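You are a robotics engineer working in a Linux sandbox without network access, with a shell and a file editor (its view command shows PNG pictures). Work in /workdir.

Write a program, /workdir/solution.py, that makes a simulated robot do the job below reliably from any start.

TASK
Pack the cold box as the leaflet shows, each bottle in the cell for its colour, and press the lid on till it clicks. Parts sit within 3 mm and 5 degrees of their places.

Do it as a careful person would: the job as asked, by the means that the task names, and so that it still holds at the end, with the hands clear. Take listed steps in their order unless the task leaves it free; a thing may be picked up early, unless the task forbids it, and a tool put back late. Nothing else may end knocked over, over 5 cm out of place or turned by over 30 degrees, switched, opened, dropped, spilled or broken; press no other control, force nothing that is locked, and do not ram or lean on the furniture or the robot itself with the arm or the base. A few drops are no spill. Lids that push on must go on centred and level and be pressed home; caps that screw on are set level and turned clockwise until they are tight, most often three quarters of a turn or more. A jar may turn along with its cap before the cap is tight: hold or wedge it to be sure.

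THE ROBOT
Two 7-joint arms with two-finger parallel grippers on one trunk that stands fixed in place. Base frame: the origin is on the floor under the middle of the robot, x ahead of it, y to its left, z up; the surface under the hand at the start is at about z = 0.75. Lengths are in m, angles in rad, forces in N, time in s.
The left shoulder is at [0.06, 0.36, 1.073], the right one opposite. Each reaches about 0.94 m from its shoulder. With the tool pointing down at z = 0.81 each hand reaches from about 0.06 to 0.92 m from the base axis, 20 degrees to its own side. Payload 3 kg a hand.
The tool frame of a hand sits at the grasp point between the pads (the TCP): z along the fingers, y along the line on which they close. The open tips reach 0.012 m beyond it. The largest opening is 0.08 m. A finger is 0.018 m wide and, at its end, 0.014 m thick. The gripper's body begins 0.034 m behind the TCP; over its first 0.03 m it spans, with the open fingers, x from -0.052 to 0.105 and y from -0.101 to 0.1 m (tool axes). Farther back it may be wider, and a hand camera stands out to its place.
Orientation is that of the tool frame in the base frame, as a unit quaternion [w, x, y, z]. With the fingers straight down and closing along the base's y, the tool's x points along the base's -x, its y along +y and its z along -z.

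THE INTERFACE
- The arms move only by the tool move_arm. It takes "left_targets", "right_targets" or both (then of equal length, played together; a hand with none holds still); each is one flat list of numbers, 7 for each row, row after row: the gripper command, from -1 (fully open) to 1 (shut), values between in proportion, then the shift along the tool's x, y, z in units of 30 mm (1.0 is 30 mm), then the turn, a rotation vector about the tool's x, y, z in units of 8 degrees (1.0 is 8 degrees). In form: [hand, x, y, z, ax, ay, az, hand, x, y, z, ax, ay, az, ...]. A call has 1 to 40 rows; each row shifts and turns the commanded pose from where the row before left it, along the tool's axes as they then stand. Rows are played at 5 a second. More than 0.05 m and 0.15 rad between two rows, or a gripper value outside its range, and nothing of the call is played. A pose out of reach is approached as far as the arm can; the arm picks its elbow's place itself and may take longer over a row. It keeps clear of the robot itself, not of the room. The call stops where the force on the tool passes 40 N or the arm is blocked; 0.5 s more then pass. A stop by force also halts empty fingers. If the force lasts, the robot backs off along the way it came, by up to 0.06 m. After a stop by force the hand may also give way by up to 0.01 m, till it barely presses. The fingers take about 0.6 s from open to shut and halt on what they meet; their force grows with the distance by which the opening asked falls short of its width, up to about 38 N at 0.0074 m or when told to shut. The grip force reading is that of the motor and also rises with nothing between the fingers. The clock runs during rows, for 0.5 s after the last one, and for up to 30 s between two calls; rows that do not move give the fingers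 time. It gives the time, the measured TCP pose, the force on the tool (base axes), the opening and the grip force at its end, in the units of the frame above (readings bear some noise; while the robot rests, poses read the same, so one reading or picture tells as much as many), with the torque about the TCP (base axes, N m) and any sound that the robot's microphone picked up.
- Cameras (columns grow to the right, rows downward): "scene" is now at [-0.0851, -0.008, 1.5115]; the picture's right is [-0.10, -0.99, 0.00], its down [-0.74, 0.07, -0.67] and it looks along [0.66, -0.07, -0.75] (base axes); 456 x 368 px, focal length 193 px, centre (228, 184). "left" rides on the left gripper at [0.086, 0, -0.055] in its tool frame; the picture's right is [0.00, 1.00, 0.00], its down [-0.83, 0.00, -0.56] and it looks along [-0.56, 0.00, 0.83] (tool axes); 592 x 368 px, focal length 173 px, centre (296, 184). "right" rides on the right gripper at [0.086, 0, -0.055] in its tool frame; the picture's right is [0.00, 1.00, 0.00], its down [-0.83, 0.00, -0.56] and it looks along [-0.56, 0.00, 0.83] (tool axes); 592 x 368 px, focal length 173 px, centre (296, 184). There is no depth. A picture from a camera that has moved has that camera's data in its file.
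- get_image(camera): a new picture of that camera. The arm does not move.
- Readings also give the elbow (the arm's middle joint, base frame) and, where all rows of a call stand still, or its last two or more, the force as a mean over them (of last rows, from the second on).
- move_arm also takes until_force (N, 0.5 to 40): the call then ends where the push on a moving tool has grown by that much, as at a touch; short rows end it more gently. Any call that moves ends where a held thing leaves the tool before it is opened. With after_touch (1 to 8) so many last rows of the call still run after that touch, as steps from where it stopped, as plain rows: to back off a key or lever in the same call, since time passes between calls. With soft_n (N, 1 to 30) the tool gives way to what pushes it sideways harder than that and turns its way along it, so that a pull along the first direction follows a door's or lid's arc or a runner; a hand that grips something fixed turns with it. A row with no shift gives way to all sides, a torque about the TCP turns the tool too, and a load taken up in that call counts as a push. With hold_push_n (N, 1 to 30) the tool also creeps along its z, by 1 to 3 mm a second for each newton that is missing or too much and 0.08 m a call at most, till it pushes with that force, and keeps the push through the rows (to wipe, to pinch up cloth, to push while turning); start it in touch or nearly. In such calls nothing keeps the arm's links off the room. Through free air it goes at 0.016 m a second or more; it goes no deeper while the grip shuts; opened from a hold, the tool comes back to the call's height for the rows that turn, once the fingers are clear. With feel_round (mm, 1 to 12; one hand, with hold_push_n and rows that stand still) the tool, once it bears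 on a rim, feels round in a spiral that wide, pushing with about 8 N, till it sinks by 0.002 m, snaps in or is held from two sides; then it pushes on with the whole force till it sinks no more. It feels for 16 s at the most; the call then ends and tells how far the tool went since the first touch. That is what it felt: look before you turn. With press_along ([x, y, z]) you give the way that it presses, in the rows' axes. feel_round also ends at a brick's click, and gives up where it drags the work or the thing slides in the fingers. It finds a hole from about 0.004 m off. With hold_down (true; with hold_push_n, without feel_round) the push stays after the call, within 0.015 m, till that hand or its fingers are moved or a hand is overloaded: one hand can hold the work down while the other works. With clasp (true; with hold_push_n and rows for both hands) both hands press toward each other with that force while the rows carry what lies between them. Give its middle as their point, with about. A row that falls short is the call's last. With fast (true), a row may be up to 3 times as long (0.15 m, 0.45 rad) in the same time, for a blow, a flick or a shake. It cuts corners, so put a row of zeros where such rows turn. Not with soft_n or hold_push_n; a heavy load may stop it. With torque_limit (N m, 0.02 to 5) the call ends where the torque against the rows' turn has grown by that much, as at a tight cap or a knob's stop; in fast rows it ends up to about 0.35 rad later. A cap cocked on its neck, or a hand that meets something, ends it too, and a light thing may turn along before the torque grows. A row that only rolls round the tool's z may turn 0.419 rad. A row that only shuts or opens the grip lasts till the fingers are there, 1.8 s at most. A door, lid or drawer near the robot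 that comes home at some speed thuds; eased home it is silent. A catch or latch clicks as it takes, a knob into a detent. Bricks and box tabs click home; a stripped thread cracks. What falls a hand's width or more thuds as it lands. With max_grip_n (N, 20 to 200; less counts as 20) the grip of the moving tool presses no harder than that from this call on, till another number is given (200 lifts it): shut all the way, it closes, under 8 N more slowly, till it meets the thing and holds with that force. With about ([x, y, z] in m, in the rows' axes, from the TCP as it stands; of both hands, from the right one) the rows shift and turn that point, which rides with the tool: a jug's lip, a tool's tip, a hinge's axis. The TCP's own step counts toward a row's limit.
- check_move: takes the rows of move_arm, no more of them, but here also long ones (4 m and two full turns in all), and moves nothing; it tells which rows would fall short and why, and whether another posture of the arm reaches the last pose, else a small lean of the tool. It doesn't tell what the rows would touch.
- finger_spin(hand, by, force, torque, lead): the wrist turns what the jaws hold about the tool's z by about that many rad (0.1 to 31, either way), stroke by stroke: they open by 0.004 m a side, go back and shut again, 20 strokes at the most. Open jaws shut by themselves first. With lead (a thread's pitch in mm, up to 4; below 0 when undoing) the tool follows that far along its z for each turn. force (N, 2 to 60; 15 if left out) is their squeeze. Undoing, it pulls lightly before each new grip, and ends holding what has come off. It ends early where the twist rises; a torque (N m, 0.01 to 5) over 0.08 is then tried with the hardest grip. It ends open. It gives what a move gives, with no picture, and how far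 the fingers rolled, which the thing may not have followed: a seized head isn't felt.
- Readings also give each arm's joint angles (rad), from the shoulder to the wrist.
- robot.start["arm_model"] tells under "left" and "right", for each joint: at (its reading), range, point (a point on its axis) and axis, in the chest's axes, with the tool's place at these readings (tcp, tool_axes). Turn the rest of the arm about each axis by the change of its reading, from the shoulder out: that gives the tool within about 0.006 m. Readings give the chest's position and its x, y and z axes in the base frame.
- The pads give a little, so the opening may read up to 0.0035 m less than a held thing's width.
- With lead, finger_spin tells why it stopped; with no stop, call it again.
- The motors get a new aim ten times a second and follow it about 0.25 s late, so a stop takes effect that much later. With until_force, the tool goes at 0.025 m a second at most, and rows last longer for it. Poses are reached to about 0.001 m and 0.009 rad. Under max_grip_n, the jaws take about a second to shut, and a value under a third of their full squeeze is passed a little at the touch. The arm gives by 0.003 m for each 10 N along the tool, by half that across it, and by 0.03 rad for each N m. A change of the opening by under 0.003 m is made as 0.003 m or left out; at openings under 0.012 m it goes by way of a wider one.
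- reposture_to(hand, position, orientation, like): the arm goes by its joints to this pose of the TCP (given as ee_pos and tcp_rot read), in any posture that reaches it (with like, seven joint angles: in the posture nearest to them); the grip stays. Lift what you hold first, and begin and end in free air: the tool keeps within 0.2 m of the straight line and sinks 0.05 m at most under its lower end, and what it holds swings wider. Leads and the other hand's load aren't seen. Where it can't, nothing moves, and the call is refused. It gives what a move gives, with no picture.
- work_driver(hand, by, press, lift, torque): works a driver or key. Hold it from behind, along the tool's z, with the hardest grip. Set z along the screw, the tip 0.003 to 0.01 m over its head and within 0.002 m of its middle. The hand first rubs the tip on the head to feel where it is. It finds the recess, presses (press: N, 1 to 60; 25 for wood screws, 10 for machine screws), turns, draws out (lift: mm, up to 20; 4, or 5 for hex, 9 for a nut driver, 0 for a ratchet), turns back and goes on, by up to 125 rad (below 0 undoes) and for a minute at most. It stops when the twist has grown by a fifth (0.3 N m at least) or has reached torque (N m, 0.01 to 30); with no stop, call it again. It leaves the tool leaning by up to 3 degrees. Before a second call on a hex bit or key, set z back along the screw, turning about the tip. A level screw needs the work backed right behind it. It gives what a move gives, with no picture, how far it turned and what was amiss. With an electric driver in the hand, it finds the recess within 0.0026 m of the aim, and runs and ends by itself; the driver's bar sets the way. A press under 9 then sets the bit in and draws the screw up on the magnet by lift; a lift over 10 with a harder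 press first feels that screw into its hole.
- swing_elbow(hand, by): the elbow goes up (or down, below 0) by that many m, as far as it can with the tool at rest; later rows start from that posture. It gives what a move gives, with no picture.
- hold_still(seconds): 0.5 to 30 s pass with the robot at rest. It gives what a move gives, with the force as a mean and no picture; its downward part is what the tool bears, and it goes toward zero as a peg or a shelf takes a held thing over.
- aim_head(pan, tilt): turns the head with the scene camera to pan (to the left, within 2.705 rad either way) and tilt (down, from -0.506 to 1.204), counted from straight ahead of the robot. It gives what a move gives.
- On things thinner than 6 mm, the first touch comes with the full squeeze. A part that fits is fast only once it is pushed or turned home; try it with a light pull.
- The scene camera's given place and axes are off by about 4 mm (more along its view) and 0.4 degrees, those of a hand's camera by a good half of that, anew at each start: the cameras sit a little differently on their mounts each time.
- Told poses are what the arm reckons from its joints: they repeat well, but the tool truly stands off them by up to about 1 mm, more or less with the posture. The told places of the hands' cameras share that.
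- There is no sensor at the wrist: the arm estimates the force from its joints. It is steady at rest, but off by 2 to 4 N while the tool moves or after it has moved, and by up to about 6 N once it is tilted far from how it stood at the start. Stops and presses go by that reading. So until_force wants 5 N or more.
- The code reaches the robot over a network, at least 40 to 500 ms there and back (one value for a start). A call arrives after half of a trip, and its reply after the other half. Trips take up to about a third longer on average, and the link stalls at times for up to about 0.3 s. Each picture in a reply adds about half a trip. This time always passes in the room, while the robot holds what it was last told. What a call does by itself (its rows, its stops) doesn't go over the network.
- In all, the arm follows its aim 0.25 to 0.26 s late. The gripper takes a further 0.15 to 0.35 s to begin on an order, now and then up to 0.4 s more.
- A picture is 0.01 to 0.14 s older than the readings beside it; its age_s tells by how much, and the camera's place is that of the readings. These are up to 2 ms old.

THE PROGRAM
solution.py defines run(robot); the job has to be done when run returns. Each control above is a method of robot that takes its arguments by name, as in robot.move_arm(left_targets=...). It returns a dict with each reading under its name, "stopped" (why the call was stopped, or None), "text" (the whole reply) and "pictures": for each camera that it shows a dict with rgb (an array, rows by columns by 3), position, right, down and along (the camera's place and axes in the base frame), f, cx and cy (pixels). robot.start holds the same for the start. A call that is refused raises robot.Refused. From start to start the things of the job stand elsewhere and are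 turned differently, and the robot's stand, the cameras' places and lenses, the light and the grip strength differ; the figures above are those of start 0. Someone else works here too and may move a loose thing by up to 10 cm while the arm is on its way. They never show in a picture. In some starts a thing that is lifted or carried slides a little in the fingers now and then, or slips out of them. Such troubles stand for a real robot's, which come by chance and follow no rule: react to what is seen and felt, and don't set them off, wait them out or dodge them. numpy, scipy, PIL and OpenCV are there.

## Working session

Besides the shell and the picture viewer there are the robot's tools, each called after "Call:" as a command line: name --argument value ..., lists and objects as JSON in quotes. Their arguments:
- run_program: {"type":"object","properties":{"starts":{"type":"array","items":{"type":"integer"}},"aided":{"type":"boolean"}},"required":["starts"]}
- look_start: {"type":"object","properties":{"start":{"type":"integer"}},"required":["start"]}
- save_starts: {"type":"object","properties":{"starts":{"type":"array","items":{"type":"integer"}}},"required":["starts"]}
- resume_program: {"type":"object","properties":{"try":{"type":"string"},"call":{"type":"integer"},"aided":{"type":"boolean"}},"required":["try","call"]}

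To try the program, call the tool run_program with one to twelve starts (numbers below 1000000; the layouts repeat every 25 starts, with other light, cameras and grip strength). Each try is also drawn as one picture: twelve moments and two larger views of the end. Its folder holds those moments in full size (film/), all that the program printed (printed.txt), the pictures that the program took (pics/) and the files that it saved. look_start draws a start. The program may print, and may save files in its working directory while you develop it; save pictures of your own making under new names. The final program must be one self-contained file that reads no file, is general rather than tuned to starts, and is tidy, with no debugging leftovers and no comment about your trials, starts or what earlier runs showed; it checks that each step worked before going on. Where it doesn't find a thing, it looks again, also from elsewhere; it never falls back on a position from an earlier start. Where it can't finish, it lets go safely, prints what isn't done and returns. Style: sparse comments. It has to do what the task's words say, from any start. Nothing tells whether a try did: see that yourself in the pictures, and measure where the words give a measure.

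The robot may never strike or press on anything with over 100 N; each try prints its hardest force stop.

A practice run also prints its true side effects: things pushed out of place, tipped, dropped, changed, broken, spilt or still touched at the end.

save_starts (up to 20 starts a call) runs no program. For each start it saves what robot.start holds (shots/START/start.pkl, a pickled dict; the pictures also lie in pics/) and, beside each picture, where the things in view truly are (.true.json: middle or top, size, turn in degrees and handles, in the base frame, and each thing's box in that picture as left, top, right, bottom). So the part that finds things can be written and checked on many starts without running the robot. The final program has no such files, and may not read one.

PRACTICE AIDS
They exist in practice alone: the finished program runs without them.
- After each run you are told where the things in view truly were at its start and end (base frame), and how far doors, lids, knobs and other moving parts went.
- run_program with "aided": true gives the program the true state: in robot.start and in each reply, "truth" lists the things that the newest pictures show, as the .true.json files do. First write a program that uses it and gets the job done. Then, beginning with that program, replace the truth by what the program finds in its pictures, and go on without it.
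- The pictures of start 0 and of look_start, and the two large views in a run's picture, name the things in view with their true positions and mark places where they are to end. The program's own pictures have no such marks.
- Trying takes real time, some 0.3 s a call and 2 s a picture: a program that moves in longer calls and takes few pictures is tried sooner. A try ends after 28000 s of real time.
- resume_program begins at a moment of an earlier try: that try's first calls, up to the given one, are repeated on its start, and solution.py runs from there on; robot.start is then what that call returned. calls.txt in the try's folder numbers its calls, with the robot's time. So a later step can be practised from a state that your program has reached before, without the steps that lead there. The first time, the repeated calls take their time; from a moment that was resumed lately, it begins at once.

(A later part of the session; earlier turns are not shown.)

View /workdir/v/b.png

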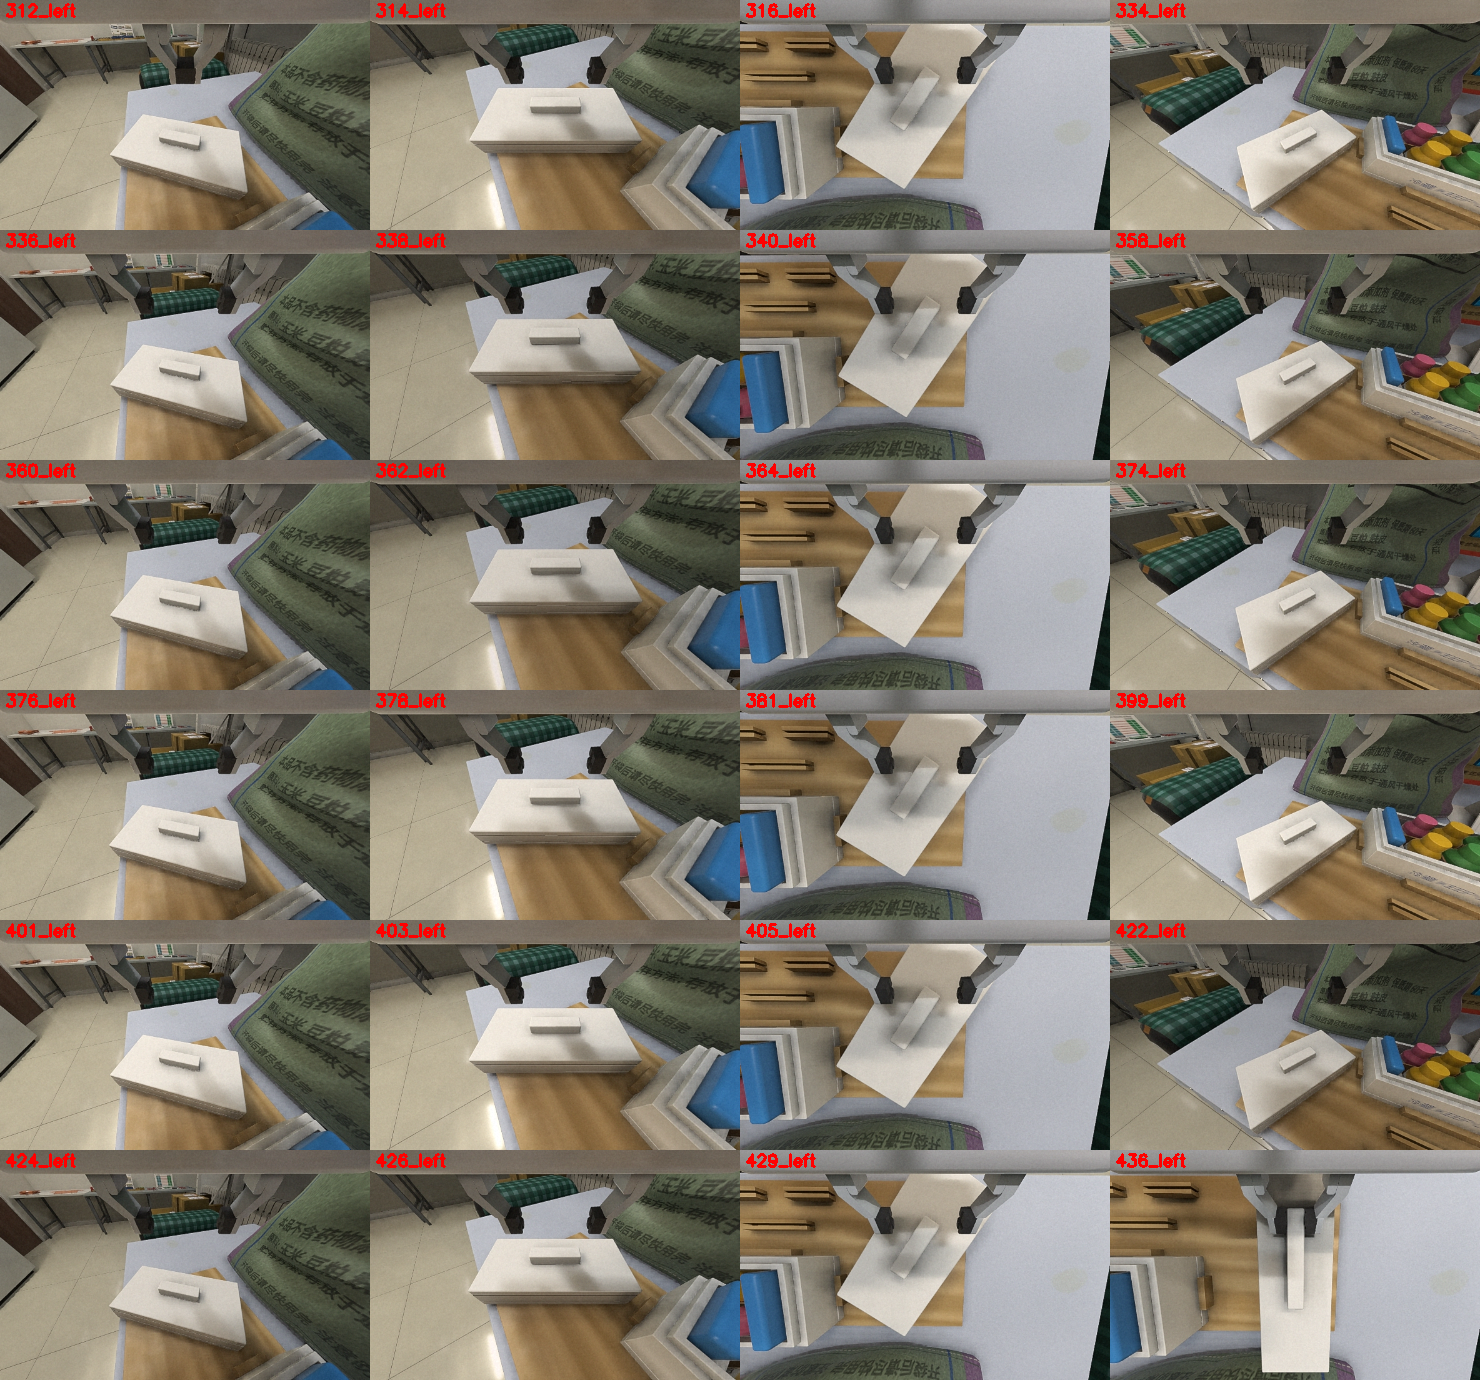

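```bash
cd /workdir/dev; grep -n "shunned" p*.py; grep -n -A62 "^def plan_\(move\|transfer\|carry\|grip\)\|^def best_plan\|^def plan_for" p4_move.py | head -130; grep -n "'lid'" p2_arm.py p4_move.py; grep -n -A22 "def solve" p2_arm.py; grep -n -A6 "def short_of" p2_arm.py; sed -n 15,41p p8_job.py; sed -n '/^3[0-1][0-9] /p' ../runs/081_start247/calls.txt | tr '\n' ';'
```

```text
p2_arm.py:38:        self.shunned = []
p2_arm.py:96:        for T in self.shunned:
p6_bench.py:57:            arm.shunned.append(goal)
p6_bench.py:64:            arm.shunned.append(goal)
p7_hand.py:114:            arm.shunned += [take, put]
p7_hand.py:127:            arm.shunned.append(grasp)
p7_hand.py:130:            arm.shunned.append(grasp)
p7_hand.py:153:            arm.shunned.append(way[-1])
149:def plan_carry(thing, targets, arms, things, limit=np.inf, grips=None):
150-    """The easiest way to take the thing to one of the targets, given as (pose, cost); or None."""
151-    grips = grips or GRIPS[thing.kind]
152-    others = [t for t in things if t is not thing]
153-    wide, narrow = hand_points(grips.width + 2 * grips.gape), hand_points(grips.width + 2 * LET_GO)
154-    styles = np.array([s for s, _ in grips.styles])
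155-    spins = np.array(grips.spins)
156-    places = np.array([T @ spin for T, _ in targets for spin in spins])
157-    place_costs = np.repeat([c for _, c in targets], len(spins))
158-
159-    def easiest(arm, poses, costs, points, among, least, drops, rise):
160-        best = (np.inf, None, 0)
161-        for k in np.argsort(costs):
162-            if costs[k] >= best[0]:
163-                break
164-            for drop in drops:
165-                T = raised(poses[k], drop)
166-                room = clearance([T], points, among)
167-                if room > least:
168-                    room = min(room, clearance([raised(T, h) for h in (0.012, 0.03, 0.06)], points, among))
169-                cost = costs[k] + 70 * (drop - drops[0]) + 100 * max(0, 0.006 - room)
170-                if room > least and cost < best[0]:
171-                    room = arm_clearance(arm, [T, raised(T, rise)], among)
172-                    cost += 100 * max(0, 0.015 - room) + (arm_clearance(arm, [raised(T, 0.1)], []) < 0)
173-                    if room > -0.008 and cost < best[0]:
174-                        best = (cost, k, drop)
175-        return best
176-
177-    def swings_freely(spin):
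178-        return gap(carry(thing.at @ spin, thing.shape.hull), [t for t in others if t.kind != 'board']) > 0.006
179-
180-    turns = np.array([[spin @ pose(style[:3, 3]) @ flat(0, 0, 0, skew) @ pose(-style[:3, 3])
181-                       for skew in grips.skews for spin in spins] for style in styles])
182-    skews = np.repeat(np.abs(grips.skews), len(spins))
183-    picks, puts = thing.at @ turns @ styles[:, None], places[None] @ styles[:, None]
184-    options = []
185-    for arm in arms:
186-        pick_costs = arm.effort(picks) + 4 * skews
187-        usable = np.isfinite(pick_costs).any(1)
188-        put_costs = np.full(puts.shape[:2], np.inf)
189-        put_costs[usable] = arm.effort(puts[usable]) + place_costs
190-        options += [(cost + pick_costs[i].min() + put_costs[i].min(), i, arm, pick_costs[i], put_costs[i])
191-                    for i, (_, cost) in enumerate(grips.styles)]
192-    plan = None
193-    for bound, i, arm, pick_costs, put_costs in sorted(options, key=lambda o: o[0]):
194-        if bound >= limit:
195-            break
196-        for k in np.flatnonzero(skews):
197-            if pick_costs[k] < limit and not swings_freely(turns[i, k]):
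198-                pick_costs[k] = np.inf
199-        pick_cost, j, _ = easiest(arm, picks[i], pick_costs, wide, things, 0.002, (0,), HOVER)
200-        if j is not None:
201-            put_cost, k, drop = easiest(arm, puts[i], put_costs, narrow, others, 0.0012, grips.drops, 0.085)
202-            cost = grips.styles[i][1] + pick_cost + put_cost
203-            if cost < limit:
204-                plan, limit = Plan(thing, arm, grips, styles[i], turns[i, j], places[k], drop, cost), cost
205-    return plan
206-
207-
208-SLABS = {'long divider': 0, 'short divider': 0, 'ice pack': 0.005}  # the flat parts, and how their edges are rounded
209-CARD_EDGE = Grips(0.003, [], [], [], settling=(0.003, 0.06))
210-
211-
p4_move.py:114:    'lid': Grips(0.0252, [(0, 0), (0.015, 0.3), (0.028, 1.0)], [(0.0655, 0), (0.068, 0.2)], (0, 10, 20, 30, 40, 48),
77:    def solve(self, poses):
78-        """Joint angles for tool poses with the elbow up, and how awkward each is (inf: out of reach)."""
79-        poses = np.array(poses)
80-        bearing = self.bearing(poses[:, :3, 3])
81-        q = np.tile([0, 0.5, 0, 1.7, 0, 0.95, 0.0], (len(poses), 1))
82-        q[:, 0] = -self.sign * bearing
83-        q[:, 6] = self.sign * (self.split(poses)[1] - bearing)
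84-        free = [0, 1, 3, 4, 5, 6]
85-        for _ in range(16):
86-            R, p, points, axes = self.chain(q)
87-            miss = np.c_[poses[:, :3, 3] - p, 0.3 * turn_of(poses[:, :3, :3] @ R.transpose(0, 2, 1))]
88-            J = np.concatenate([np.cross(axes, p[:, None] - points), 0.3 * axes], 2)[:, free]
89-            step = np.linalg.solve(J @ J.transpose(0, 2, 1) + 1e-4 * np.eye(6), J @ miss[..., None])[..., 0]
90-            q[:, free] += step / np.maximum(1, np.abs(step).max(1, keepdims=True) / 0.4)
91-            q[:, 3] = np.maximum(q[:, 3], 0.6)
92-        room = np.minimum(q - self.range[:, 0], self.range[:, 1] - q).min(1)
93-        cost = (4 * np.maximum(0, 1.1 - q[:, 3]) ** 2 + 6 * np.maximum(0, 0.5 - q[:, 5]) ** 2
94-                + 3 * np.maximum(0, 0.5 - room) ** 2 + 0.15 * q[:, 4] ** 2 + 0.03 * q[:, 6] ** 2
95-                + 4 * np.maximum(0, q[:, 3] - 2.4) * np.abs(q[:, 4]))
96-        for T in self.shunned:
97-            cost += 3 * (np.abs(poses - T)[:, :3] * (1, 1, 1, 5) < 0.35).all((1, 2))
98-        cost[(np.linalg.norm(miss, axis=1) > 0.0005) | (room < 0.04) | (q[:, 5] < 0.15)] = np.inf
99-        return q, cost
226:    def short_of(self, T, slack=0.006):
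227-        off = untwist(inv(T) @ self.at)
228-        return np.linalg.norm(off[:3]) > slack or np.linalg.norm(off[3:]) > 6 * slack
229-
230-    def jaws(self, width):
231-        self.width = width
232-        self.play([self.aim] * 3)
    def __init__(self, robot):
        super().__init__(robot)
        self.to_do = [*STEPS, ('bottles', None), LAST_STEP]
        self.filled = []
        self.jolted = False

    def easiest(self, things, targets, grips=None):
        plan = None
        for thing in things if targets else []:
            plan = plan_carry(thing, targets, self.arms, self.things, plan.cost if plan else np.inf, grips) or plan
        return plan

    def stopover(self, things, target, grips=None):
        """A plan that brings one of the things to a free place from which it can go on to the target."""
        plans = []
        for thing in things:
            stops, others = [], self.others(thing)
            for T in self.free_places(thing):
                crowded = any(np.linalg.norm(untwist(inv(S) @ T) * (1, 1, 1, 0, 0, 0.15)) < 0.07 for S, _ in stops)
                if not crowded and len(stops) < (10 if thing.kind == 'bottle' else 40):
                    there = Thing(thing.kind, T)
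                    onward = plan_carry(there, [(target, 0)], self.arms, others + [there])
                    detour = np.linalg.norm(T[:3, 3] - thing.at[:3, 3])
                    stops.append((T, onward.cost + 2 * detour if onward else np.inf))
            plans.append(self.easiest([thing], [stop for stop in stops if stop[1] < np.inf], grips))
        return min(filter(None, plans), key=lambda p: p.cost, default=None)

300 619.3 s move_arm;301 624.8 s move_arm;302 627.1 s move_arm;303 631.9 s move_arm;304 633.1 s reposture_to;305 634.8 s reposture_to;306 636.7 s reposture_to;307 638.3 s reposture_to;308 639.8 s reposture_to;309 641.4 s reposture_to;310 642.7 s reposture_to;311 647.0 s move_arm;312 647.2 s get_image;313 650.4 s move_arm;314 650.6 s get_image;315 661.7 s move_arm;316 661.8 s get_image;317 667.8 s move_arm;318 668.0 s get_image;319 677.0 s move_arm;
```

```bash
cd /workdir/dev; python meas3.py '081_start252'; python chk.py '081_*'; python - <<'E'
import cv2,numpy as np
a=cv2.imread('/workdir/v/m081.png'); c=cv2.imread('/workdir/v/a.png'); f=cv2.imread('/workdir/runs/081_start247/film.png')[600:]
W=max(i.shape[1] for i in(a,c,f)); cv2.imwrite('/workdir/v/b.png',np.vstack([np.pad(i,((0,0),(0,W-i.shape[1]),(0,0))) for i in(a,c,f)]))
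E
cmp /workdir/solution.py /workdir/keep/v077/solution.py && cmp /workdir/solution.py /workdir/runs/081_start256/solution.py && echo final-in-place
```

```text
252 [335] mm [0.5 1.3 0.8 0.9 0.5 1.  1.1 0.2 0.4] deg max 1.2 match min 0.55 n min 6
final-in-place
```

View /workdir/v/b.png

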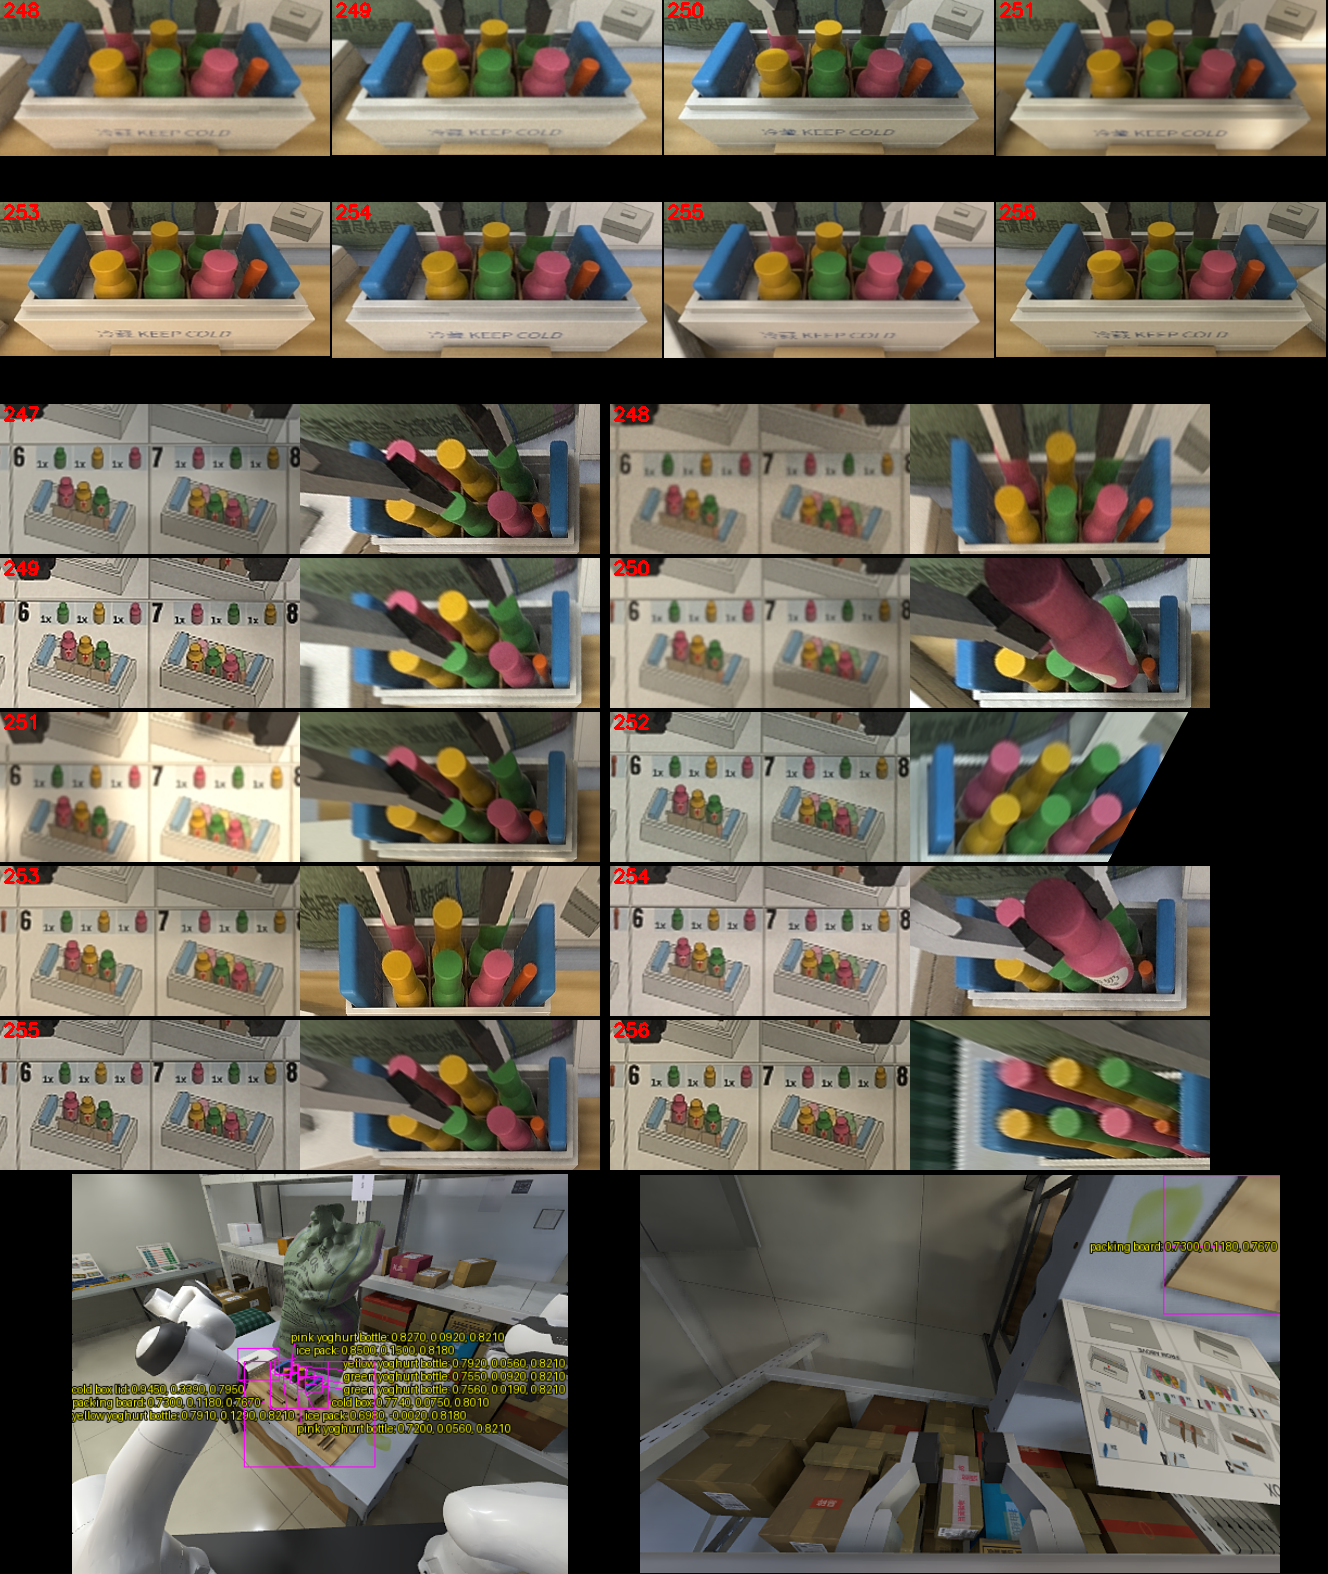

